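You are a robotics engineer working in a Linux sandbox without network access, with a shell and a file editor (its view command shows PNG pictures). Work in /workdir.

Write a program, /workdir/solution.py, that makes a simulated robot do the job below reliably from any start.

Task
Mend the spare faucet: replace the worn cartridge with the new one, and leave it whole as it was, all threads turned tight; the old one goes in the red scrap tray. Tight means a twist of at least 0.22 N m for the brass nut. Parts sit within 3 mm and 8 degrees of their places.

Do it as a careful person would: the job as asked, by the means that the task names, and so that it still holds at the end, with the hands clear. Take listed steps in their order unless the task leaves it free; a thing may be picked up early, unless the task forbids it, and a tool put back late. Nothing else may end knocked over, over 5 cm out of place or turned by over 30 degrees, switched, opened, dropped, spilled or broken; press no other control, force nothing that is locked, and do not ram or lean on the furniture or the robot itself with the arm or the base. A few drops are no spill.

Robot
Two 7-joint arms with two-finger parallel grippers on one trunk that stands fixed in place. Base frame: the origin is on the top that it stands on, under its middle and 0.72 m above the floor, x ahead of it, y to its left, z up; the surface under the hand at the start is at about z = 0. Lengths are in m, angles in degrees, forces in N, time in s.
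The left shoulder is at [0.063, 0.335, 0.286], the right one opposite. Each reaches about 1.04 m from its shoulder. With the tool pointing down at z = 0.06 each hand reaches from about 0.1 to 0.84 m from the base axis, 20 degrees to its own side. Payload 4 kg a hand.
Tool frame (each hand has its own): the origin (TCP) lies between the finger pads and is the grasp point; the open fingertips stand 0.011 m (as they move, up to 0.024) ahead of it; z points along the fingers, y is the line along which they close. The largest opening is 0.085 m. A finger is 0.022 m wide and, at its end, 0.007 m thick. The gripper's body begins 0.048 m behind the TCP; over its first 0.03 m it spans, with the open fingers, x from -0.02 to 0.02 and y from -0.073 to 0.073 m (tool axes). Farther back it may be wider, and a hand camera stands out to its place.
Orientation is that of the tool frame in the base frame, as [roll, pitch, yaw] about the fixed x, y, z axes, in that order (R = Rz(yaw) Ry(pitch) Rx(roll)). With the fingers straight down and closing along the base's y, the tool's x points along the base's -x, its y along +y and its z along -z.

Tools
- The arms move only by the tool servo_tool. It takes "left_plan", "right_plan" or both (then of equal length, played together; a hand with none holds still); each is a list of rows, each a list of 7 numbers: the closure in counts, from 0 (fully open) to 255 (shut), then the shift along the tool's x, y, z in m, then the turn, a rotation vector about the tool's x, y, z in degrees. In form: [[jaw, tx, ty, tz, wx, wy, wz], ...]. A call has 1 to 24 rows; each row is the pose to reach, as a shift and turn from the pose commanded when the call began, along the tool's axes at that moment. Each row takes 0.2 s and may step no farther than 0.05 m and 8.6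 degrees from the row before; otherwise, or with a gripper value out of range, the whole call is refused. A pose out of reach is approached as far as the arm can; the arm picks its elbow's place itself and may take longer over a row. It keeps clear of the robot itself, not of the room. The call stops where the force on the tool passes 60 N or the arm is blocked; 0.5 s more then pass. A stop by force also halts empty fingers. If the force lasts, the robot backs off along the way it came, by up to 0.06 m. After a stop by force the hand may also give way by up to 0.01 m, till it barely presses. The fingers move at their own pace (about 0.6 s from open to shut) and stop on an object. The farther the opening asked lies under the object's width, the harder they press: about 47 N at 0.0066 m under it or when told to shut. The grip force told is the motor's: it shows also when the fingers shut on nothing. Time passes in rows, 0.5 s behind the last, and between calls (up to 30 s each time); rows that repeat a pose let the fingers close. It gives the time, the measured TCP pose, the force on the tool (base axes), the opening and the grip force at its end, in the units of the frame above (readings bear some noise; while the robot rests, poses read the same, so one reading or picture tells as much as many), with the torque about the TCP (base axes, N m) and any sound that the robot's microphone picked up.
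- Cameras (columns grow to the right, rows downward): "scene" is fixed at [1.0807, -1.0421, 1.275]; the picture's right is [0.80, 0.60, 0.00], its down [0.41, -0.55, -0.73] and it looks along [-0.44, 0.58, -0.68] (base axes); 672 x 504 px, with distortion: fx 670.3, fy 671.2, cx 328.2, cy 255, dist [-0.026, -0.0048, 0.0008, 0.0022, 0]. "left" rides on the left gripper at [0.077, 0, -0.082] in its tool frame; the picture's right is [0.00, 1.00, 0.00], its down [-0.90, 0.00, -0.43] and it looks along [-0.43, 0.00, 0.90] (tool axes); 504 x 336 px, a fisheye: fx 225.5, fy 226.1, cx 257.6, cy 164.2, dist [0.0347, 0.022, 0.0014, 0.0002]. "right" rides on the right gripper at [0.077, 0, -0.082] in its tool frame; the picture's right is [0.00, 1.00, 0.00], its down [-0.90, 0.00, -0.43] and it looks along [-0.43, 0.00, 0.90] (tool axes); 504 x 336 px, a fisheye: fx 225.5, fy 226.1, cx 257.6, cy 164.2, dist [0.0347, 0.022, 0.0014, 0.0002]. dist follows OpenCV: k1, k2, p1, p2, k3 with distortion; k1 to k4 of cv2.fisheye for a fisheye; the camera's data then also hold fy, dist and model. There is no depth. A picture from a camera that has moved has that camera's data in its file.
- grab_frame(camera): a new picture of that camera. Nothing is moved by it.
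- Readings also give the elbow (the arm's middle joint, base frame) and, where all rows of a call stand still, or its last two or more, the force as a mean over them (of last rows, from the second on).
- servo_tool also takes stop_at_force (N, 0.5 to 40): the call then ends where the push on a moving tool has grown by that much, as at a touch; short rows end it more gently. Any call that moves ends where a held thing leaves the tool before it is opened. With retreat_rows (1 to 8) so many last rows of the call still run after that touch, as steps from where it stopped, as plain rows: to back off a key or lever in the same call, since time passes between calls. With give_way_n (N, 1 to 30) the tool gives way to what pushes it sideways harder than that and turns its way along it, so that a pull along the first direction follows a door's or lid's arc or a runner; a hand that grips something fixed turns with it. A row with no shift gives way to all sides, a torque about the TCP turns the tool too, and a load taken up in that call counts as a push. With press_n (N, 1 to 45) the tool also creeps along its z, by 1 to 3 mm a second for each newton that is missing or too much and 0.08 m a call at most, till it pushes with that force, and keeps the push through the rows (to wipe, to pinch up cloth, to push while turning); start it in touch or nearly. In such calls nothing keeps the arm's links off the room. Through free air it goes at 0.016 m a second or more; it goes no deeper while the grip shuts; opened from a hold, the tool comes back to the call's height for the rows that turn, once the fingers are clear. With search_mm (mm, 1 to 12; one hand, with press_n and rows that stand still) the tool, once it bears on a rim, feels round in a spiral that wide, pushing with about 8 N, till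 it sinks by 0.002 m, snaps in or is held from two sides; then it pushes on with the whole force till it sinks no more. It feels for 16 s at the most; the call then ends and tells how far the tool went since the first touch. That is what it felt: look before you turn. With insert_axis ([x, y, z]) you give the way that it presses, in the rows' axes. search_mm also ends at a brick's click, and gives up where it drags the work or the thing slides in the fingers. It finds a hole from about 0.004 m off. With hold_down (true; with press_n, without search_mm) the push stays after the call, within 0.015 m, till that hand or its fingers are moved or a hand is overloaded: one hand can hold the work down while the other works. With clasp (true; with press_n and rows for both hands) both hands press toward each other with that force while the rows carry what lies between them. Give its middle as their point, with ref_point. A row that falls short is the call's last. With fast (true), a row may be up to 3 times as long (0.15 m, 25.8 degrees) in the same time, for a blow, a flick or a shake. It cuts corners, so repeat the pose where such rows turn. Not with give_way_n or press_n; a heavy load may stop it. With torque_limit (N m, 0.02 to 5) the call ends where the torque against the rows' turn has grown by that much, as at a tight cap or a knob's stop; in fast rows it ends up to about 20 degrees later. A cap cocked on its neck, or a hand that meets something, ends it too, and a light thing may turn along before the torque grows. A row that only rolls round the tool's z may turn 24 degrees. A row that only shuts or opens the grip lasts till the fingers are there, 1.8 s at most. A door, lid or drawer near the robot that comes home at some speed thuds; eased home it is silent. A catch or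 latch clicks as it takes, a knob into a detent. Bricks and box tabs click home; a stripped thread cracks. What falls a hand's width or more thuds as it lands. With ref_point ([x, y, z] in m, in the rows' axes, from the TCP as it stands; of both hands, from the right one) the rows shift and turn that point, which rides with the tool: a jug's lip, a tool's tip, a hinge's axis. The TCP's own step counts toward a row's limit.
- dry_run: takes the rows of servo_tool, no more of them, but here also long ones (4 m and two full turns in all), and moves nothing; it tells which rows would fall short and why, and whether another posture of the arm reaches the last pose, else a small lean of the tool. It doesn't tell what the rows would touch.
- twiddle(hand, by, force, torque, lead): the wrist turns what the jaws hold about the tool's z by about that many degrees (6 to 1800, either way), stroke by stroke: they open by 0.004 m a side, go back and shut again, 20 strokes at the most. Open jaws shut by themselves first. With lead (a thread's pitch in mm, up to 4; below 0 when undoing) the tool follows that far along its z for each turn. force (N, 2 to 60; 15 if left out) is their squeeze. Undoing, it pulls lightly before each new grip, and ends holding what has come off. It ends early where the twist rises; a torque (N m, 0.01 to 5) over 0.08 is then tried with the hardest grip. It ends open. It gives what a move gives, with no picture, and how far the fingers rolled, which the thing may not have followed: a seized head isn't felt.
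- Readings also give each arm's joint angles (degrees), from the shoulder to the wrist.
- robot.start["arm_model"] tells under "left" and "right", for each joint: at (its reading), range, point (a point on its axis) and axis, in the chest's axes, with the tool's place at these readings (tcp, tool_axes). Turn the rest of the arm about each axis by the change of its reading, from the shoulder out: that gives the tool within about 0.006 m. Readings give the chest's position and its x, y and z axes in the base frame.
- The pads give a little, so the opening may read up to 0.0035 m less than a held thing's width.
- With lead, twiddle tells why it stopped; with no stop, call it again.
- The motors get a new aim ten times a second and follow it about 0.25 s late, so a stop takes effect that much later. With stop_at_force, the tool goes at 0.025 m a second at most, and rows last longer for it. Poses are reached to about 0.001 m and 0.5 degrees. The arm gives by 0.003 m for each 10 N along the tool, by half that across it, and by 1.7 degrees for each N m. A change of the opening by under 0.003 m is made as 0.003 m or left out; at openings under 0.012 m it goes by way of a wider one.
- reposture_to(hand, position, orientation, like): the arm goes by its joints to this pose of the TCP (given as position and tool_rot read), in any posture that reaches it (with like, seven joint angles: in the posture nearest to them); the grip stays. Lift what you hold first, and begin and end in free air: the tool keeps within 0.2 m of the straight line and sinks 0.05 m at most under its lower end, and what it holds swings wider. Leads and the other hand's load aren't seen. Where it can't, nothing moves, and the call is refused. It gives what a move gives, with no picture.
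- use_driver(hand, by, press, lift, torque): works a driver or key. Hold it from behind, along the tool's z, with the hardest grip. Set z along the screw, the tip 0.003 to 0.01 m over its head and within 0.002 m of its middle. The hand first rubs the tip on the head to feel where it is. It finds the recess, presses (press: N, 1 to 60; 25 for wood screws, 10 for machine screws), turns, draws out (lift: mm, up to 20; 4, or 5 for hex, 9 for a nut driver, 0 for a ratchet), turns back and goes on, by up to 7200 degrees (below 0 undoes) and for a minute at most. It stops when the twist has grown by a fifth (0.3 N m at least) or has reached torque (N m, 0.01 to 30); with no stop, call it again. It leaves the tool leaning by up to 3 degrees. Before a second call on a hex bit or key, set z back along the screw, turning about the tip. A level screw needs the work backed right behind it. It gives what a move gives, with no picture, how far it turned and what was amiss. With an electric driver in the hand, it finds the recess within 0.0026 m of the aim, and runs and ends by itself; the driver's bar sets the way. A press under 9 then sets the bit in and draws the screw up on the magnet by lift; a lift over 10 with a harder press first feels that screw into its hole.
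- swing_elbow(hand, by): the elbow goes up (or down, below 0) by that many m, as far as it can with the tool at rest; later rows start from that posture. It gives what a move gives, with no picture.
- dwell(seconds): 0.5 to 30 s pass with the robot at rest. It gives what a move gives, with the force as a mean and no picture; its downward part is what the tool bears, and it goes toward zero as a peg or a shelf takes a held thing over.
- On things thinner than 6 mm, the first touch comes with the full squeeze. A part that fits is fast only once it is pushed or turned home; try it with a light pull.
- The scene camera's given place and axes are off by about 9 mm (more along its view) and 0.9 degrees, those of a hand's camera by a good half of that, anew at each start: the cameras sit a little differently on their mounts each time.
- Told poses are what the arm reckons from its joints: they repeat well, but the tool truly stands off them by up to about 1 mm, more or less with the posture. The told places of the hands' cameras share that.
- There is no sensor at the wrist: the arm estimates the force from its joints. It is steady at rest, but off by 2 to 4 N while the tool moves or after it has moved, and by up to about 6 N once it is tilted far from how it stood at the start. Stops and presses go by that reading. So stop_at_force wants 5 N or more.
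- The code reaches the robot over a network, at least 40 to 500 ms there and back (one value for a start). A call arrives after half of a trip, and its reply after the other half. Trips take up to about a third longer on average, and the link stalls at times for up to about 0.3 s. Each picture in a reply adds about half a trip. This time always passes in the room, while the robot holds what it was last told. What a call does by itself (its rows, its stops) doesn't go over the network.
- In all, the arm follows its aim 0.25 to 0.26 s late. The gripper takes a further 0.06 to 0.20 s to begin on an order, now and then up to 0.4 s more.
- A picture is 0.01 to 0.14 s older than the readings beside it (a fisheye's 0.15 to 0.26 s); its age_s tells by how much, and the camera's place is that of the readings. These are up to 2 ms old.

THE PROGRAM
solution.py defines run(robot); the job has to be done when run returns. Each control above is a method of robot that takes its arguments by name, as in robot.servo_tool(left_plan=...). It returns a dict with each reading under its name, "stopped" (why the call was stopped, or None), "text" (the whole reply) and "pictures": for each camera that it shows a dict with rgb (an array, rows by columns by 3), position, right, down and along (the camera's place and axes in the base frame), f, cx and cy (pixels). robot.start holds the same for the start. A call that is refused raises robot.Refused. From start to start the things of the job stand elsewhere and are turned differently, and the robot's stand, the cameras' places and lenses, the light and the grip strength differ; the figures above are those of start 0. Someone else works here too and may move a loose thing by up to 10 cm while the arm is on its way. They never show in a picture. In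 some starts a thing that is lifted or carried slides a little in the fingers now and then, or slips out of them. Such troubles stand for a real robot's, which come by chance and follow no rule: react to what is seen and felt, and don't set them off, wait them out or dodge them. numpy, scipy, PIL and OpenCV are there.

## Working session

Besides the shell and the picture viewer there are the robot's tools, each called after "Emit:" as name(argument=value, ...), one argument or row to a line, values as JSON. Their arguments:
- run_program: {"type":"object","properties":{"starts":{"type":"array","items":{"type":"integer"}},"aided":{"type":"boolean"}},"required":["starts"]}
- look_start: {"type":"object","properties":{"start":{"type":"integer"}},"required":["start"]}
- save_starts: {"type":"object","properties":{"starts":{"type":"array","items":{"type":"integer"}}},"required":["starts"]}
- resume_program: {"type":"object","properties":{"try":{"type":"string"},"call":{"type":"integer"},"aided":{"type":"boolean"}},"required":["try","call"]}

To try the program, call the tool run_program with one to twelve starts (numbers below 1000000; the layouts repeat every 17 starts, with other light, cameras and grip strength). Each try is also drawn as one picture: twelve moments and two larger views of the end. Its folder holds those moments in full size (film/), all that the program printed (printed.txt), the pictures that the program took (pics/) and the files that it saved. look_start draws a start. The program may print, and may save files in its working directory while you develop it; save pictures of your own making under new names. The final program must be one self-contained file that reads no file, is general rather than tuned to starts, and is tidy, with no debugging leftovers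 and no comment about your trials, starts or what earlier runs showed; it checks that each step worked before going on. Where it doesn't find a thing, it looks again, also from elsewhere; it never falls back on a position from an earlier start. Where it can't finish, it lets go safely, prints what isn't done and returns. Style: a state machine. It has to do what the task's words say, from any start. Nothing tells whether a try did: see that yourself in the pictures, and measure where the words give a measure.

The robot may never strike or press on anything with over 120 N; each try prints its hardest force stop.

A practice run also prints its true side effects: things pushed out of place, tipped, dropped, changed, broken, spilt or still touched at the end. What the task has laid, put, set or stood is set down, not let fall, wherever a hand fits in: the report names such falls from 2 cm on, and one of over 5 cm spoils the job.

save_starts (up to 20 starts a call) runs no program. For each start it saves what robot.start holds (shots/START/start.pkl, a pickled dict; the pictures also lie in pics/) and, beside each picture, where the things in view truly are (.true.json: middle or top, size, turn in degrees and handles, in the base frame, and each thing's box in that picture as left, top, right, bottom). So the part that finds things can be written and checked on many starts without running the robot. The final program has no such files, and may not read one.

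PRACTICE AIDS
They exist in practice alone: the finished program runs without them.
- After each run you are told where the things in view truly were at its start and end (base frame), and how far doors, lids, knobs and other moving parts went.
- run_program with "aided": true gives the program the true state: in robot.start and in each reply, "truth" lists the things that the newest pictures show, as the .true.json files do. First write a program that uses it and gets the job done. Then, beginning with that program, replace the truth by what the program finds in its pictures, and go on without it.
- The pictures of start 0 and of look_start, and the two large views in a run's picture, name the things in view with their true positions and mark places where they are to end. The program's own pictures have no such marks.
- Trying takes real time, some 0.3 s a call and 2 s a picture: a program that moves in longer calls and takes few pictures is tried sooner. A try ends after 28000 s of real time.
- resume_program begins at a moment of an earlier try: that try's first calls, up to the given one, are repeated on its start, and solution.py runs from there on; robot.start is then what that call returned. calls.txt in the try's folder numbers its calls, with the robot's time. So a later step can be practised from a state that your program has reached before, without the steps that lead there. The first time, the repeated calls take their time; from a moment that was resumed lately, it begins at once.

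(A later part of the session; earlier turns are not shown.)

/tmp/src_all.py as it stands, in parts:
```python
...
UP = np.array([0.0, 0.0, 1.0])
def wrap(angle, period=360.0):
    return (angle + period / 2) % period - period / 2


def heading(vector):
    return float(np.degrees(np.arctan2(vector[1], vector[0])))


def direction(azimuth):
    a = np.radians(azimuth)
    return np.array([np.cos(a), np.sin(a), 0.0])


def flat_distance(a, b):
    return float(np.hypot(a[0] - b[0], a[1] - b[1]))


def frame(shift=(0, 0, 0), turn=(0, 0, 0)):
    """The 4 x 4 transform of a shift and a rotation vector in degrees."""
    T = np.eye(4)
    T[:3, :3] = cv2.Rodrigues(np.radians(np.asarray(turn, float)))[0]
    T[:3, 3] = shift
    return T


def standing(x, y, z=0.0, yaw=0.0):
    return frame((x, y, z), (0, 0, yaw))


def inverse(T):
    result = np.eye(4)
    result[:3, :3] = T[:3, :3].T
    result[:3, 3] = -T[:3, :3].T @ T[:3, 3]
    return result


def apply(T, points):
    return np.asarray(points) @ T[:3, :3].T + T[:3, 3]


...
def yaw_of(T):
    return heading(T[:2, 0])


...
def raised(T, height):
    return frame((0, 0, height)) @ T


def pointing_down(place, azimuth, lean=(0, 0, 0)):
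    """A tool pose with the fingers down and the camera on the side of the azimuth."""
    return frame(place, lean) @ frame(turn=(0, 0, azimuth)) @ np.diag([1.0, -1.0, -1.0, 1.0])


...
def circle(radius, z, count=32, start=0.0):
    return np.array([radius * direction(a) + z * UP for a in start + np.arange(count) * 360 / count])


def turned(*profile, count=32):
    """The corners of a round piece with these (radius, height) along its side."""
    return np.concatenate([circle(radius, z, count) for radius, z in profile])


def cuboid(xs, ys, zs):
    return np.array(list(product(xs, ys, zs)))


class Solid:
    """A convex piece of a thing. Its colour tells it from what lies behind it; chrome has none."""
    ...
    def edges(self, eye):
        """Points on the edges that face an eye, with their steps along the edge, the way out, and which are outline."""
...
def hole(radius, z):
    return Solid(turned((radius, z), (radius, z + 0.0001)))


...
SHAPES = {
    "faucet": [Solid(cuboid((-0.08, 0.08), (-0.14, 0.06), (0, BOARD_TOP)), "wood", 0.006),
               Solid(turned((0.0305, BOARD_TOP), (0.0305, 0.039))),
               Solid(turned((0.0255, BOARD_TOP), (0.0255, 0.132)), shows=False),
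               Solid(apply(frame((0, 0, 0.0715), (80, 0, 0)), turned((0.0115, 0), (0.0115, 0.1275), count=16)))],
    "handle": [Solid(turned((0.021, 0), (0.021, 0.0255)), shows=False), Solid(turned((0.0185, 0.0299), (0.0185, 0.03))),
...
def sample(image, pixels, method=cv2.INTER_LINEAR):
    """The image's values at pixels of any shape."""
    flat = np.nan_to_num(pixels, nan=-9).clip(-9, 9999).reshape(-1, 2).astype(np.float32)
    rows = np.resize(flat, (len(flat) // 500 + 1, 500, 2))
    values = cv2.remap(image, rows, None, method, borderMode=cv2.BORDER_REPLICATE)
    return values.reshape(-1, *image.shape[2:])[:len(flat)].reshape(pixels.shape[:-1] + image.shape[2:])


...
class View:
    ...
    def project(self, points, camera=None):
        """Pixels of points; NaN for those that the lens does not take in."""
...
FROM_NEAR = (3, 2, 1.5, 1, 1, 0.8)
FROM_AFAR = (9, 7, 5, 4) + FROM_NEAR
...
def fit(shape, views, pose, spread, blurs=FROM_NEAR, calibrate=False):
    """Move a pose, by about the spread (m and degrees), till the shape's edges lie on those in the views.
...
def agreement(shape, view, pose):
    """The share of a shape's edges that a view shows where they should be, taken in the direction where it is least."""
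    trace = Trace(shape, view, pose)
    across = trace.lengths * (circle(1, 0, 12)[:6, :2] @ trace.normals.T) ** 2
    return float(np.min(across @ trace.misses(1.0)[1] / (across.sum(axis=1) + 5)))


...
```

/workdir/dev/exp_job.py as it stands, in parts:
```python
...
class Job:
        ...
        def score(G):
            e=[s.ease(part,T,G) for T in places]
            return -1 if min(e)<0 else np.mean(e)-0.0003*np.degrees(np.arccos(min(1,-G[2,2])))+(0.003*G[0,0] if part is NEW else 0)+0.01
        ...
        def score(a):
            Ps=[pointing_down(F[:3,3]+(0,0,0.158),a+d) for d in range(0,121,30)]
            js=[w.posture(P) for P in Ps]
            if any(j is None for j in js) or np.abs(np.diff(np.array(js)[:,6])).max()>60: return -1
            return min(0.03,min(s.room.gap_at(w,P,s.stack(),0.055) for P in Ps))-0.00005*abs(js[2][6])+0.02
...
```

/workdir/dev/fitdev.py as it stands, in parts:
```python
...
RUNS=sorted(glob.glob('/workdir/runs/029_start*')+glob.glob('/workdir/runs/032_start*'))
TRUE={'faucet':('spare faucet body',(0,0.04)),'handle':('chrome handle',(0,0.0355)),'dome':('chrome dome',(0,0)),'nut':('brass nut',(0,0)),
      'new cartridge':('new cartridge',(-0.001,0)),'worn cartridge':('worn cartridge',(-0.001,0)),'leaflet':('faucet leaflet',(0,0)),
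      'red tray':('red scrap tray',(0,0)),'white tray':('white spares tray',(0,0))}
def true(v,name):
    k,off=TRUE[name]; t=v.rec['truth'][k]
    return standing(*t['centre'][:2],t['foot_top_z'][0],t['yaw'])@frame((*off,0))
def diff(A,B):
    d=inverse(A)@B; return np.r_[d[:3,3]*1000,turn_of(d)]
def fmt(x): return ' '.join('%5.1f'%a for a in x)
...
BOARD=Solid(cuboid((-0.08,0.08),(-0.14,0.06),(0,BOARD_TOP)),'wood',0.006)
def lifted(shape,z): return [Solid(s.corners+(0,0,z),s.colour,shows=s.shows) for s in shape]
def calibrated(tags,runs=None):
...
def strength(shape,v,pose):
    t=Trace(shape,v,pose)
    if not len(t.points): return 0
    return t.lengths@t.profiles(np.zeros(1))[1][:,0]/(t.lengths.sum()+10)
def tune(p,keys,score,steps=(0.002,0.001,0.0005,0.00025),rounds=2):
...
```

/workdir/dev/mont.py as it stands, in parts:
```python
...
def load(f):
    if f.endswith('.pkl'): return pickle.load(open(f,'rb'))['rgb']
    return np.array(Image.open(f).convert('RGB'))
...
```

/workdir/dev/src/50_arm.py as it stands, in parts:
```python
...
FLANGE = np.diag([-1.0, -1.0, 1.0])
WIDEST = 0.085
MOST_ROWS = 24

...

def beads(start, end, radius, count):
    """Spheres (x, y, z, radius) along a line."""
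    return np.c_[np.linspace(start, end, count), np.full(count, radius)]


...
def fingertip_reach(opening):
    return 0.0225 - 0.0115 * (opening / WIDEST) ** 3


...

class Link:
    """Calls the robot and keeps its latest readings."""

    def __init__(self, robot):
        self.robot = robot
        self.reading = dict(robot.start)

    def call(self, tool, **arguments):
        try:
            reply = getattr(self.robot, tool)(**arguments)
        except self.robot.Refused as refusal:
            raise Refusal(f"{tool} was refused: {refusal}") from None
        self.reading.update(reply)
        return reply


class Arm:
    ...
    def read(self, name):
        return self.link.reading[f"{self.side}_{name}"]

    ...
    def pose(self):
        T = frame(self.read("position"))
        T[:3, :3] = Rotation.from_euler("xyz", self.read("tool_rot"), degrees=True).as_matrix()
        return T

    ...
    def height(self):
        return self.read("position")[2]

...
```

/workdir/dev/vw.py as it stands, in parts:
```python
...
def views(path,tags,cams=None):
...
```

```bash
cd /workdir && cat > /tmp/t7.py <<'E'
import sys; sys.path.insert(0,'/workdir/dev')
from fitdev import *
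import src_all
B=[BOARD,Solid(turned((0.0185,0.1829),(0.0185,0.183)))]+[Solid(s.corners,shows=False) for s in SHAPES['faucet'][1:]+lifted(SHAPES['handle'][::2],0.156)]
HV=[]
for run in RUNS:
    V=views(run+'/recs.pkl',('study faucet',))[:4]
    P=fit(B[:1],V,true(V[0],'faucet'),(0.01,0.01,0,0,0,5),FROM_AFAR,True)
    P=fit(B,V,P,(0.01,0.01,0,0,0,5),FROM_NEAR+(0.8,),True); pickle.dump(inverse(V[0].told)@V[0].camera,open('/tmp/mount_%s.pkl'%run[-3:],'wb'))
    for v in V[::2]: v.P=raised(P,0.156); HV.append(v)
src_all.FAIR_SLOPE=0.1
def sel(name,step=2):
    out=[v for v in calibrated(('parked '+name,'pre '+name,'held '+name,'study '+name)) if TRUE[name][0] in v.rec['fresh'] and ('held' in v.tag or true(v,name)[2,3]<0.02) and v.rec['reading'][v.rec['camera']+'_grip_width']>0.02][::step]
    for v in out:
        T=true(v,name); Q=fit(SHAPES[name],[v],T,(0.002,0.002,0,0,0,2)); d=(Q-T)[:3,3]; y=v.tool[:3,1]
        v.P=frame(-(d-y*(d@y))*0.7)@Q
    return out
def handle(p): return [Solid(turned((0.021,0),(0.021,p['hz']-0.0045)),shows=False),hole(p['hr'],p['hz']),Solid(np.r_[cuboid((-p['lw'],p['lw']),(-0.018,),(p['l0']-p['lt'],p['l0'])),cuboid((-p['lw'],p['lw']),(-p['ll'],),(p['l1']-p['lt'],p['l1']))])]
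def dome(p): return [Solid(turned((0.025,0),(0.025,0.012)),shows=False),Solid(turned((p['r1'],p['z1']),(p['r2'],p['z2']),(0.015,p['z3']))),hole(p['i'],p['z3'])]
def cart(p): return [Solid(turned((p['r'],0),(p['r'],p['z']))),Solid(turned((p['n'],p['z']),(p['n'],p['nz']))),Solid(cuboid((-p['s'],p['s']),(-p['s'],p['s']),(p['nz'],p['t']))),Solid(cuboid((0.016,p['k']),(-p['kw'],p['kw']),(0.002,p['k1'])))]
def nut(p): return [Solid(turned((p['r'],0),(p['r'],0.01)),'brass'),Solid(np.r_[circle(p['h'],0.01,6,30),circle(p['h'],p['t'],6,30)],'brass'),hole(p['i'],p['t'])]
for mk,p,W in ((handle,dict(hr=0.0185,hz=0.027,lw=0.009,l0=0.0255,l1=0.032,lt=0.006,ll=0.0905),sel('handle')+HV),
    (dome,dict(r1=0.0238,z1=0.017,r2=0.022,z2=0.0198,z3=0.0225,i=0.0115),sel('dome')),
    (cart,dict(r=0.0175,z=0.038,n=0.012,nz=0.059,s=0.005,t=0.082,k=0.0195,kw=0.003,k1=0.032),sel('new cartridge',1)),
    (nut,dict(r=0.0203,h=0.0205,t=0.022,i=0.013),sel('nut'))):
    def sc(p):
        S=mk(p); return np.mean([strength(S,v,v.P) for v in W])
    tune(p,list(p),sc,(0.001,0.0005,0.00025),1)
E
python3 /tmp/t7.py
```

```text
0.413 {'hr': 0.019, 'hz': 0.0288, 'lw': 0.009, 'l0': 0.027, 'l1': 0.0345, 'lt': 0.0042, 'll': 0.0892}
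0.401 {'r1': 0.0223, 'z1': 0.02, 'r2': 0.023, 'z2': 0.0196, 'z3': 0.0238, 'i': 0.0115}
0.369 {'r': 0.0175, 'z': 0.0362, 'n': 0.012, 'nz': 0.0595, 's': 0.0047, 't': 0.0833, 'k': 0.0192, 'kw': 0.003, 'k1': 0.0353}
0.396 {'r': 0.0198, 'h': 0.0208, 't': 0.023, 'i': 0.013}
```

```bash
cd /workdir && python3 - <<'E'
s=open('dev/src/50_arm.py').read()
a=s.index("def beads("); b=s.index("class Link:")
hand=s[a:b]
s=s[:a]+s[b:]
s=s.replace("WIDEST = 0.085\n","")
open('dev/src/50_arm.py','w').write(s)
open('dev/src/18_hand.py','w').write('''

# ---------------------------------------------------------------- the hand's shape

WIDEST = 0.085
HALF_PAD = 0.011


'''+hand.rstrip()+"\n")
E
cat > dev/src/20_things.py <<'E'


# ---------------------------------------------------------------- the things
# Each has its origin under its middle (faucet and handle: under the column's axis).
# Spout, lever and the leaflet's face point along -y; the cartridge's key points along +x.

BOARD_TOP = 0.034
TRAY_FLOOR = 0.004
LEAFLET_SHEET = frame((0, -0.0965, 0), (60, 0, 0))


def block(centre, size, placed=np.eye(4)):
    """An obstacle: a box as (pose, half sizes, rounding)."""
    return placed @ frame(centre), np.array(size) / 2, 0.0


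def rod(start, end, radius):
    """An obstacle: a rod with round ends, in the same form as a block."""
    axis = np.subtract(end, start, dtype=float)
    T = frame(np.add(start, end) / 2)
    T[:3, :3] = Rotation.align_vectors([axis], [UP])[0].as_matrix()
    return T, np.array([0, 0, np.linalg.norm(axis) / 2]), radius


def walls(length, width, height):
    return [block((side * length / 2, 0, height / 2), (0.004, width, height)) for side in (1, -1)] + \
           [block((0, side * width / 2, height / 2), (length, 0.004, height)) for side in (1, -1)]


BULK = {
    "faucet": [block((0, -0.04, BOARD_TOP / 2), (0.16, 0.2, BOARD_TOP)), rod((0, 0, 0.03), (0, 0, 0.118), 0.027),
               rod((0, 0, 0.072), (0, -0.117, 0.092), 0.014)],
    "handle": [block((0, 0, 0.015), (0.04, 0.04, 0.03)), block((0, -0.05, 0.028), (0.02, 0.085, 0.014))],
    "dome": [block((0, 0, 0.011), (0.046, 0.046, 0.022))],
    "nut": [block((0, 0, 0.011), (0.038, 0.038, 0.022))],
    "new cartridge": [rod((0, 0, 0.018), (0, 0, 0.064), 0.018)],
    "worn cartridge": [rod((0, 0, 0.018), (0, 0, 0.064), 0.018)],
    "white tray": walls(0.098, 0.098, 0.012),
    "red tray": walls(0.148, 0.118, 0.035),
    "leaflet": [block((0, 0.153, -0.004), (0.43, 0.31, 0.016), LEAFLET_SHEET), block((0, 0.04, 0.06), (0.42, 0.12, 0.12))],
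}

# Surfaces above the table that a part can lie on: thing, middle, half sizes, height.
SHELVES = (("faucet", (0, -0.04), (0.08, 0.1), BOARD_TOP), ("red tray", (0, 0), (0.075, 0.06), TRAY_FLOOR),
           ("white tray", (0, 0), (0.05, 0.05), TRAY_FLOOR))


def disc(radius, z):
    return Solid(turned((radius, z), (radius, z + 0.0001)))


def cartridge(colour):
    return [Solid(turned((0.0175, 0), (0.0175, 0.037)), colour), Solid(turned((0.012, 0.037), (0.012, 0.0595))),
            Solid(cuboid((-0.005, 0.005), (-0.005, 0.005), (0.0595, 0.083))),
            Solid(cuboid((0.016, 0.0193), (-0.003, 0.003), (0.002, 0.034)))]


# Upright chrome mirrors the table, so such walls hide what is behind them but show no edges.
SHAPES = {
    "faucet": [Solid(cuboid((-0.08, 0.08), (-0.14, 0.06), (0, BOARD_TOP)), "wood", 0.006),
               Solid(turned((0.0305, BOARD_TOP), (0.0305, 0.039))),
               Solid(turned((0.0255, BOARD_TOP), (0.0255, 0.132)), shows=False),
               Solid(apply(frame((0, 0, 0.0715), (80, 0, 0)), turned((0.0115, 0), (0.0115, 0.1275), count=16)))],
    "handle": [Solid(turned((0.021, 0), (0.021, 0.023)), shows=False), disc(0.0188, 0.0275),
               Solid(np.r_[cuboid((-0.009, 0.009), (-0.018,), (0.0215, 0.0265)),
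                           cuboid((-0.009, 0.009), (-0.09,), (0.029, 0.034))])],
    "dome": [Solid(turned((0.025, 0), (0.025, 0.013)), shows=False),
             Solid(turned((0.0232, 0.019), (0.015, 0.0235))), disc(0.0115, 0.0235)],
    "nut": [Solid(turned((0.02, 0), (0.02, 0.01)), "brass"),
            Solid(np.r_[circle(0.0207, 0.01, 6, 30), circle(0.0207, 0.0228, 6, 30)], "brass"), disc(0.013, 0.0228)],
    "new cartridge": cartridge("blue"),
    "worn cartridge": cartridge(None),
    "red tray": [Solid(cuboid((-0.075, 0.075), (-0.06, 0.06), (0, 0.035)), "red", 0.006)],
}


@dataclass(frozen=True, eq=False)
class Grasp:
    pose: np.ndarray    # of the tool, in the part's frame
    width: float        # between the jaws
    lean: float         # of the hand from the part's axis, toward the camera's side


ALL_ROUND = range(0, 360, 30)
LEANS = (0, 10, -10, 20, -20, -32, 32, -45, 45)


def grasps(tip, width, azimuths=ALL_ROUND, leans=LEANS):
    """Grasps with the pads on the part's axis and the fingertips this far above its foot."""
    result = []
    for lean, azimuth in product(leans, azimuths):
        middle = tip + HALF_PAD * np.abs(direction(lean)).sum()
        pad = pointing_down((0, 0, middle), azimuth, lean * direction(azimuth + 90))
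        result.append(Grasp(pad @ frame((0, 0, HALF_PAD - fingertip_reach(width))), width, lean))
    return result


@dataclass(frozen=True, eq=False)
class Part:
    """A part of the faucet."""
    name: str
    seat: float         # height of its foot when it is home
    top: tuple          # where its top is felt: height above its foot, and the jaws' opening
    lift: float         # from its seat to where it is clear of the faucet
    pull: float         # the force that it may take to pull it off
    spheres: tuple      # cover it while it is carried
    grasps: list        # to take it off or move it
    guides: list        # to put it in


HUB_GRASPS = grasps(0.002, 0.042, (75, 90, 105, -75, -90, -105)) + grasps(0.002, 0.042, (60, 120, -60, -120), (0,))
HANDLE = Part("handle", 0.156, (0.028, 0.0), 0.042, 30,
              ((0, 0, 0.01, 0.026), (0, -0.035, 0.022, 0.016), (0, -0.06, 0.024, 0.016), (0, -0.083, 0.026, 0.016)),
              HUB_GRASPS, HUB_GRASPS)
DOME_GRASPS = grasps(0.002, 0.05)
DOME = Part("dome", 0.132, (0.022, 0.026), 0.06, 22, ((0, 0, 0.012, 0.028),), DOME_GRASPS, DOME_GRASPS)
NUT_GRASPS = grasps(0.0055, 0.0405, range(30, 360, 60))
NUT = Part("nut", 0.124, (0.022, 0.027), 0.068, 0, ((0, 0, 0.012, 0.025),), NUT_GRASPS, NUT_GRASPS)
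NUT_FLATS, = grasps(0.0125, 0.0356, (0,), (0,))
NECK_GRASPS = grasps(0.046, 0.024)
STEM_GRASPS = grasps(0.0625, 0.01, range(0, 360, 90), LEANS[:7])
WORN, NEW = (Part(name, 0.088, (0.082, 0.0), 0.064, 22, ((0, 0, 0.01, 0.022), (0, 0, 0.035, 0.02)), NECK_GRASPS, guides)
             for name, guides in (("worn cartridge", NECK_GRASPS), ("new cartridge", STEM_GRASPS)))
PARTS = {part.name: part for part in (HANDLE, DOME, NUT, WORN, NEW)}
E
cat > /tmp/t8.py <<'E'
import sys; sys.path.insert(0,'/workdir/dev')
from fitdev import *
whole=SHAPES['faucet']+lifted(SHAPES['handle'],0.156)+[Solid(s.corners+(0,0,0.132),shows=False) for s in SHAPES['dome']]
for run in RUNS:
    V=views(run+'/recs.pkl',('study faucet',))[:4]
    P=fit(whole[:1],V,true(V[0],'faucet'),(0.01,0.01,0,0,0,5),FROM_AFAR,True)
    P=fit(whole,V,P,(0.01,0.01,0,0,0,5),FROM_NEAR,True); pickle.dump(inverse(V[0].told)@V[0].camera,open('/tmp/mount_%s.pkl'%run[-3:],'wb'))
print(list(pickle.load(open('/workdir/runs/023_start100/recs.pkl','rb'))[-1].keys()),[r['tag'] for r in pickle.load(open('/workdir/runs/023_start100/recs.pkl','rb'))])
def key_yaw(views,pose):
    yaws=np.arange(0,360,2.0); score=np.zeros(len(yaws))
    for view in views:
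        def blue(radius,offset):
            points=pose[:3,3]+np.array([circle(radius,z,len(yaws),offset) for z in (0.022,0.026,0.03)])
            return sample(view.maps['blue'],view.project(points)).mean(axis=0)
        facing=circle(1,0,len(yaws))@direction(heading(view.camera[:3,3]-pose[:3,3]))
        score+=(facing>0.3)*np.maximum((blue(0.0175,-20)+blue(0.0175,20))/2-blue(0.0193,0),0)
    k=score.argmax(); other=score[np.abs(wrap(yaws-yaws[k]))>25].max()
    return yaws[k],score[k],other
for run in RUNS:
    V=calibrated(('study new','pre new'),[run])
    if not V: continue
    T=true(V[0],'new cartridge'); P=fit(SHAPES['new cartridge'][:2],V,T,(0.003,0.003,0.002,0,0,0))
    y,sc,o=key_yaw(V,P); Q=fit(SHAPES['new cartridge'],V,standing(*P[:3,3],y),(0.001,0.001,0.002,0,0,5))
    print(run[-3:],len(V),'key %.0f score %.2f other %.2f'%(wrap(y-yaw_of(T)),sc,o),fmt(diff(T,Q)),['%.2f/%.2f/%.0f'%(agreement(SHAPES['new cartridge'],v,Q),agreement(SHAPES['new cartridge'][:2],v,Q),wrap(yaw_of(v.tool)-yaw_of(T))) for v in V])
a=[]
for v in calibrated(('prehold','pre handle','pre dome','pre nut','pre worn','fit')):
    F=true(v,'faucet')
    if flat_distance(F[:3,3],v.tool[:3,3])<0.02:
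        P=fit(SHAPES['faucet'],[v],F,(0.003,0.003,0,0,0,2)); off=max(agreement(SHAPES['faucet'],v,fit(SHAPES['faucet'],[v],F@standing(*d),(0.003,0.003,0,0,0,2))) for d in((0.02,0),(0,0.02),(0,-0.03)))
        a.append((agreement(SHAPES['faucet'],v,P),off))
print('faucet',np.percentile(a,(0,5,50,95,100),axis=0).round(2).T)
a=[]
for v in calibrated(('held worn cartridge before','parked worn')):
    F=true(v,'red tray'); P=fit(SHAPES['red tray'],[v],F,(0.005,0.005,0,0,0,4),FROM_AFAR); a.append((*diff(F,P)[[0,1,5]],agreement(SHAPES['red tray'],v,P)))
print(np.round(a,1).T)
E
python3 /tmp/t8.py
```

```text
['tag', 'camera', 'picture', 'reading', 'truth'] ['start', 'start', 'start', 'survey', 'survey', 'survey', 'survey', 'survey', 'survey', 'survey', 'faucet', 'faucet', 'faucet', 'faucet', 'cart', 'cart', 'cart', 'tray']
120 2 key 40 score 0.95 other 0.83   1.3  -1.8   3.0   0.0   0.0  43.8 ['0.35/0.42/112', '0.45/0.42/30']
123 3 key 11 score 0.95 other 0.87  -0.7   0.0  -0.8   0.0   0.0  -1.8 ['0.50/0.40/-158', '0.49/0.42/82', '0.52/0.42/0']
138 2 key 98 score 1.15 other 1.01  -0.2  -0.4  -1.8   0.0   0.0  89.7 ['0.49/0.39/122', '0.52/0.42/30']
142 1 key 102 score 0.72 other 0.59  -1.5   0.8  -2.6   0.0   0.0  87.6 ['0.56/0.49/30']
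143 3 key 99 score 1.19 other 1.16  -1.1   1.1  -2.9   0.0   0.0  88.5 ['0.33/0.29/-116', '0.35/0.30/124', '0.35/0.28/30']
145 3 key -32 score 0.54 other 0.50   3.7  -0.5  -0.6   0.0   0.0 -30.9 ['0.43/0.48/-103', '0.16/0.10/136', '0.27/0.29/-30']
faucet [[0.55 0.59 0.7  0.79 0.8 ]
 [0.1  0.14 0.22 0.32 0.34]]
[[ 1.   0.6 -2.4 -2.  -0.5 -0.4  0.6  0.6 -0.4 -0.7  0.4 -0. ]
 [-0.1 -0.1  0.9  0.6 -0.6 -0.8 -0.4 -0.5 -2.4 -2.2 -3.7 -3.5]
 [ 0.4  0.6  0.  -0.   0.6  0.5 -0.4 -0.4  0.6 -0.4 -0.2 -0.2]
 [ 0.7  0.7  0.7  0.8  0.7  0.8  0.7  0.8  0.7  0.8  0.7  0.8]]
```

```bash
cd /workdir; ls dev dev/src; wc -l dev/src/*; cat dev/build.sh; cat dev/src/00_head.py dev/src/10_geometry.py dev/src/15_solids.py dev/src/18_hand.py dev/src/20_things.py
```

```text
dev:
base.py
build.sh
exp_collect.py
exp_job.py
exp_repo.py
exp_side.py
fitdev.py
kin.py
lay.py
layouts.pkl
mont.py
src
tools.py
vw.py

dev/src:
00_head.py
10_geometry.py
15_solids.py
18_hand.py
20_things.py
30_view.py
35_search.py
40_fit.py
50_arm.py
60_room.py
   20 dev/src/00_head.py
   66 dev/src/10_geometry.py
   49 dev/src/15_solids.py
   49 dev/src/18_hand.py
  124 dev/src/20_things.py
  106 dev/src/30_view.py
   85 dev/src/35_search.py
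  118 dev/src/40_fit.py
  161 dev/src/50_arm.py
  101 dev/src/60_room.py
  879 total
#!/bin/bash
# usage: dev/build.sh [extra files]   -> solution.py
cd /workdir; cat dev/src/*.py "$@" > solution.py; python3 -m py_compile solution.py
"""Replace the cartridge of the spare faucet.

One arm works from above while the other holds the faucet's board down.
The program is a state machine; see Job.
"""
from dataclasses import dataclass
from itertools import islice, product

import cv2
import numpy as np
from scipy.spatial import ConvexHull
from scipy.spatial.transform import Rotation


class Trouble(Exception):
    """A step did not work out."""


class Refusal(Trouble):
    """The robot turned a call down and did not move."""


# ---------------------------------------------------------------- geometry

UP = np.array([0.0, 0.0, 1.0])


def wrap(angle, period=360.0):
    return (angle + period / 2) % period - period / 2


def heading(vector):
    return float(np.degrees(np.arctan2(vector[1], vector[0])))


def direction(azimuth):
    a = np.radians(azimuth)
    return np.array([np.cos(a), np.sin(a), 0.0])


def flat_distance(a, b):
    return float(np.hypot(a[0] - b[0], a[1] - b[1]))


def frame(shift=(0, 0, 0), turn=(0, 0, 0)):
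    """The 4 x 4 transform of a shift and a rotation vector in degrees."""
    T = np.eye(4)
    T[:3, :3] = cv2.Rodrigues(np.radians(np.asarray(turn, float)))[0]
    T[:3, 3] = shift
    return T


def standing(x, y, z=0.0, yaw=0.0):
    return frame((x, y, z), (0, 0, yaw))


def inverse(T):
    result = np.eye(4)
    result[:3, :3] = T[:3, :3].T
    result[:3, 3] = -T[:3, :3].T @ T[:3, 3]
    return result


def apply(T, points):
    return np.asarray(points) @ T[:3, :3].T + T[:3, 3]


def place_of(T):
    return T[:3, 3].copy()


def yaw_of(T):
    return heading(T[:2, 0])


def turn_of(T):
    return Rotation.from_matrix(T[:3, :3]).as_rotvec(degrees=True)


def raised(T, height):
    return frame((0, 0, height)) @ T


def pointing_down(place, azimuth, lean=(0, 0, 0)):
    """A tool pose with the fingers down and the camera on the side of the azimuth."""
    return frame(place, lean) @ frame(turn=(0, 0, azimuth)) @ np.diag([1.0, -1.0, -1.0, 1.0])


# ---------------------------------------------------------------- solids and their edges

def circle(radius, z, count=32, start=0.0):
    return np.array([radius * direction(a) + z * UP for a in start + np.arange(count) * 360 / count])


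def turned(*profile, count=32):
    """The corners of a round piece with these (radius, height) along its side."""
    return np.concatenate([circle(radius, z, count) for radius, z in profile])


def cuboid(xs, ys, zs):
    return np.array(list(product(xs, ys, zs)))


class Solid:
    """A convex piece of a thing. Its colour tells it from what lies behind it; chrome has none."""

    def __init__(self, corners, colour=None, spacing=0.003, shows=True):
        self.corners, self.colour, self.shows = corners, colour, shows
        hull = ConvexHull(corners)
        self.planes = np.unique(hull.equations.round(6), axis=0)
        marks = []
        for face, k in product(range(len(hull.simplices)), range(3)):
            normals = hull.equations[[face, hull.neighbors[face, k]], :3]
            if hull.neighbors[face, k] > face and normals[0] @ normals[1] < 0.9999:
                a, b = corners[np.delete(hull.simplices[face], k)]
                count = int(np.ceil(np.linalg.norm(b - a) / spacing))
                marks += [(a + (b - a) * (i + 0.5) / count, (b - a) / count, *normals) for i in range(count)]
        self.marks = np.array(marks)

    def edges(self, eye):
        """Points on the edges that face an eye, with their steps along the edge, the way out, and which are outline."""
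        points, steps, first, second = self.marks.transpose(1, 0, 2)
        front = [np.sum((eye - points) * normals, axis=1) > 0 for normals in (first, second)]
        outline = front[0] != front[1]
        crease = front[0] & front[1] & (np.sum(first * second, axis=1) < 0.6)
        shown = outline | crease
        return points[shown], steps[shown], (first + second)[shown], outline[shown]

    def hides(self, points, eye):
        near = points @ self.planes[:, :3].T + self.planes[:, 3] + 0.0002
        far = self.planes[:, :3] @ eye + self.planes[:, 3]
        crossing = near / (near - far + 1e-12)
        enters = np.where((near > 0) & (far < 0), crossing, 0).max(axis=1)
        leaves = np.where((near < 0) & (far > 0), crossing, 1).min(axis=1)
        return (enters < leaves) & ~np.any((near > 0) & (far > 0), axis=1)


# ---------------------------------------------------------------- the hand's shape

WIDEST = 0.085
HALF_PAD = 0.011


def beads(start, end, radius, count):
    """Spheres (x, y, z, radius) along a line."""
    return np.c_[np.linspace(start, end, count), np.full(count, radius)]


def moved_spheres(T, spheres):
    return np.c_[apply(T, spheres[:, :3]), spheres[:, 3]]


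def fingertip_reach(opening):
    return 0.0225 - 0.0115 * (opening / WIDEST) ** 3


def hand_spheres(opening):
    """Spheres that cover the hand and its camera, in the tool frame."""
    half, tip = opening / 2, fingertip_reach(opening)
    spheres = [(0, 0, -0.07, 0.03), (0, 0, -0.11, 0.042), (-0.045, 0, -0.092, 0.026),
               (0.084, 0, -0.09, 0.02), (0.055, 0, -0.107, 0.014)]
    spheres += [(0, 0, z, 0.046) for z in (-0.15, -0.19, -0.23, -0.27)]
    for side in (1, -1):
        spheres += [(0, side * (half + 0.002), tip - 0.011, 0.012), (0, side * (half + 0.004), tip - 0.03, 0.014),
                    (0, side * (half + 0.012), tip - 0.048, 0.019), (0, side * (0.036 + half / 2), -0.068, 0.021),
                    (0.062, side * 0.026, -0.152, 0.024)]
    return np.array(spheres)


def finger_corners(opening):
    """The fingers as their own camera sees them: convex bodies in the tool frame."""
    half, tip = opening / 2, fingertip_reach(opening)
    pad = cuboid((-0.012, 0.012), (half - 0.0008, half + 0.009), (tip - 0.04, tip + 0.001))
    knuckle = np.r_[cuboid((-0.014, 0.014), (half + 0.003, half + 0.019), (tip - 0.018, tip - 0.04)),
                    cuboid((-0.02, 0.02), (half + 0.002, half + 0.02), (tip - 0.048,))]
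    link = np.r_[cuboid((-0.02, 0.02), (half + 0.002, half + 0.03), (tip - 0.046,)),
                 cuboid((-0.02, 0.02), (0.006, 0.085), (-0.058,))]
    palm = cuboid((-0.03, 0.024), (-0.05, 0.05), (-0.05, -0.058))
    return [palm] + [body * (1, side, 1) for body in (pad, knuckle, link) for side in (1, -1)]


def sphere_corners(spheres):
    ball = turned((0, -1.05), (0.75, -0.75), (1.08, 0), (0.75, 0.75), (0, 1.05), count=8)
    return [centre + radius * ball for centre, radius in zip(spheres[:, :3], spheres[:, 3])]


# ---------------------------------------------------------------- the things
# Each has its origin under its middle (faucet and handle: under the column's axis).
# Spout, lever and the leaflet's face point along -y; the cartridge's key points along +x.

BOARD_TOP = 0.034
TRAY_FLOOR = 0.004
LEAFLET_SHEET = frame((0, -0.0965, 0), (60, 0, 0))


def block(centre, size, placed=np.eye(4)):
    """An obstacle: a box as (pose, half sizes, rounding)."""
    return placed @ frame(centre), np.array(size) / 2, 0.0


def rod(start, end, radius):
    """An obstacle: a rod with round ends, in the same form as a block."""
    axis = np.subtract(end, start, dtype=float)
    T = frame(np.add(start, end) / 2)
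    T[:3, :3] = Rotation.align_vectors([axis], [UP])[0].as_matrix()
    return T, np.array([0, 0, np.linalg.norm(axis) / 2]), radius


def walls(length, width, height):
    return [block((side * length / 2, 0, height / 2), (0.004, width, height)) for side in (1, -1)] + \
           [block((0, side * width / 2, height / 2), (length, 0.004, height)) for side in (1, -1)]


BULK = {
    "faucet": [block((0, -0.04, BOARD_TOP / 2), (0.16, 0.2, BOARD_TOP)), rod((0, 0, 0.03), (0, 0, 0.118), 0.027),
               rod((0, 0, 0.072), (0, -0.117, 0.092), 0.014)],
    "handle": [block((0, 0, 0.015), (0.04, 0.04, 0.03)), block((0, -0.05, 0.028), (0.02, 0.085, 0.014))],
    "dome": [block((0, 0, 0.011), (0.046, 0.046, 0.022))],
    "nut": [block((0, 0, 0.011), (0.038, 0.038, 0.022))],
    "new cartridge": [rod((0, 0, 0.018), (0, 0, 0.064), 0.018)],
    "worn cartridge": [rod((0, 0, 0.018), (0, 0, 0.064), 0.018)],
    "white tray": walls(0.098, 0.098, 0.012),
    "red tray": walls(0.148, 0.118, 0.035),
    "leaflet": [block((0, 0.153, -0.004), (0.43, 0.31, 0.016), LEAFLET_SHEET), block((0, 0.04, 0.06), (0.42, 0.12, 0.12))],
}

# Surfaces above the table that a part can lie on: thing, middle, half sizes, height.
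SHELVES = (("faucet", (0, -0.04), (0.08, 0.1), BOARD_TOP), ("red tray", (0, 0), (0.075, 0.06), TRAY_FLOOR),
           ("white tray", (0, 0), (0.05, 0.05), TRAY_FLOOR))


def disc(radius, z):
    return Solid(turned((radius, z), (radius, z + 0.0001)))


def cartridge(colour):
    return [Solid(turned((0.0175, 0), (0.0175, 0.037)), colour), Solid(turned((0.012, 0.037), (0.012, 0.0595))),
            Solid(cuboid((-0.005, 0.005), (-0.005, 0.005), (0.0595, 0.083))),
            Solid(cuboid((0.016, 0.0193), (-0.003, 0.003), (0.002, 0.034)))]


# Upright chrome mirrors the table, so such walls hide what is behind them but show no edges.
SHAPES = {
    "faucet": [Solid(cuboid((-0.08, 0.08), (-0.14, 0.06), (0, BOARD_TOP)), "wood", 0.006),
               Solid(turned((0.0305, BOARD_TOP), (0.0305, 0.039))),
               Solid(turned((0.0255, BOARD_TOP), (0.0255, 0.132)), shows=False),
               Solid(apply(frame((0, 0, 0.0715), (80, 0, 0)), turned((0.0115, 0), (0.0115, 0.1275), count=16)))],
    "handle": [Solid(turned((0.021, 0), (0.021, 0.023)), shows=False), disc(0.0188, 0.0275),
               Solid(np.r_[cuboid((-0.009, 0.009), (-0.018,), (0.0215, 0.0265)),
                           cuboid((-0.009, 0.009), (-0.09,), (0.029, 0.034))])],
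    "dome": [Solid(turned((0.025, 0), (0.025, 0.013)), shows=False),
             Solid(turned((0.0232, 0.019), (0.015, 0.0235))), disc(0.0115, 0.0235)],
    "nut": [Solid(turned((0.02, 0), (0.02, 0.01)), "brass"),
            Solid(np.r_[circle(0.0207, 0.01, 6, 30), circle(0.0207, 0.0228, 6, 30)], "brass"), disc(0.013, 0.0228)],
    "new cartridge": cartridge("blue"),
    "worn cartridge": cartridge(None),
    "red tray": [Solid(cuboid((-0.075, 0.075), (-0.06, 0.06), (0, 0.035)), "red", 0.006)],
}


@dataclass(frozen=True, eq=False)
class Grasp:
    pose: np.ndarray    # of the tool, in the part's frame
    width: float        # between the jaws
    lean: float         # of the hand from the part's axis, toward the camera's side


ALL_ROUND = range(0, 360, 30)
LEANS = (0, 10, -10, 20, -20, -32, 32, -45, 45)


def grasps(tip, width, azimuths=ALL_ROUND, leans=LEANS):
    """Grasps with the pads on the part's axis and the fingertips this far above its foot."""
    result = []
    for lean, azimuth in product(leans, azimuths):
        middle = tip + HALF_PAD * np.abs(direction(lean)).sum()
        pad = pointing_down((0, 0, middle), azimuth, lean * direction(azimuth + 90))
        result.append(Grasp(pad @ frame((0, 0, HALF_PAD - fingertip_reach(width))), width, lean))
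    return result


@dataclass(frozen=True, eq=False)
class Part:
    """A part of the faucet."""
    name: str
    seat: float         # height of its foot when it is home
    top: tuple          # where its top is felt: height above its foot, and the jaws' opening
    lift: float         # from its seat to where it is clear of the faucet
    pull: float         # the force that it may take to pull it off
    spheres: tuple      # cover it while it is carried
    grasps: list        # to take it off or move it
    guides: list        # to put it in


HUB_GRASPS = grasps(0.002, 0.042, (75, 90, 105, -75, -90, -105)) + grasps(0.002, 0.042, (60, 120, -60, -120), (0,))
HANDLE = Part("handle", 0.156, (0.028, 0.0), 0.042, 30,
              ((0, 0, 0.01, 0.026), (0, -0.035, 0.022, 0.016), (0, -0.06, 0.024, 0.016), (0, -0.083, 0.026, 0.016)),
              HUB_GRASPS, HUB_GRASPS)
DOME_GRASPS = grasps(0.002, 0.05)
DOME = Part("dome", 0.132, (0.022, 0.026), 0.06, 22, ((0, 0, 0.012, 0.028),), DOME_GRASPS, DOME_GRASPS)
NUT_GRASPS = grasps(0.0055, 0.0405, range(30, 360, 60))
NUT = Part("nut", 0.124, (0.022, 0.027), 0.068, 0, ((0, 0, 0.012, 0.025),), NUT_GRASPS, NUT_GRASPS)
NUT_FLATS, = grasps(0.0125, 0.0356, (0,), (0,))
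NECK_GRASPS = grasps(0.046, 0.024)
STEM_GRASPS = grasps(0.0625, 0.01, range(0, 360, 90), LEANS[:7])
WORN, NEW = (Part(name, 0.088, (0.082, 0.0), 0.064, 22, ((0, 0, 0.01, 0.022), (0, 0, 0.035, 0.02)), NECK_GRASPS, guides)
             for name, guides in (("worn cartridge", NECK_GRASPS), ("new cartridge", STEM_GRASPS)))
PARTS = {part.name: part for part in (HANDLE, DOME, NUT, WORN, NEW)}
```

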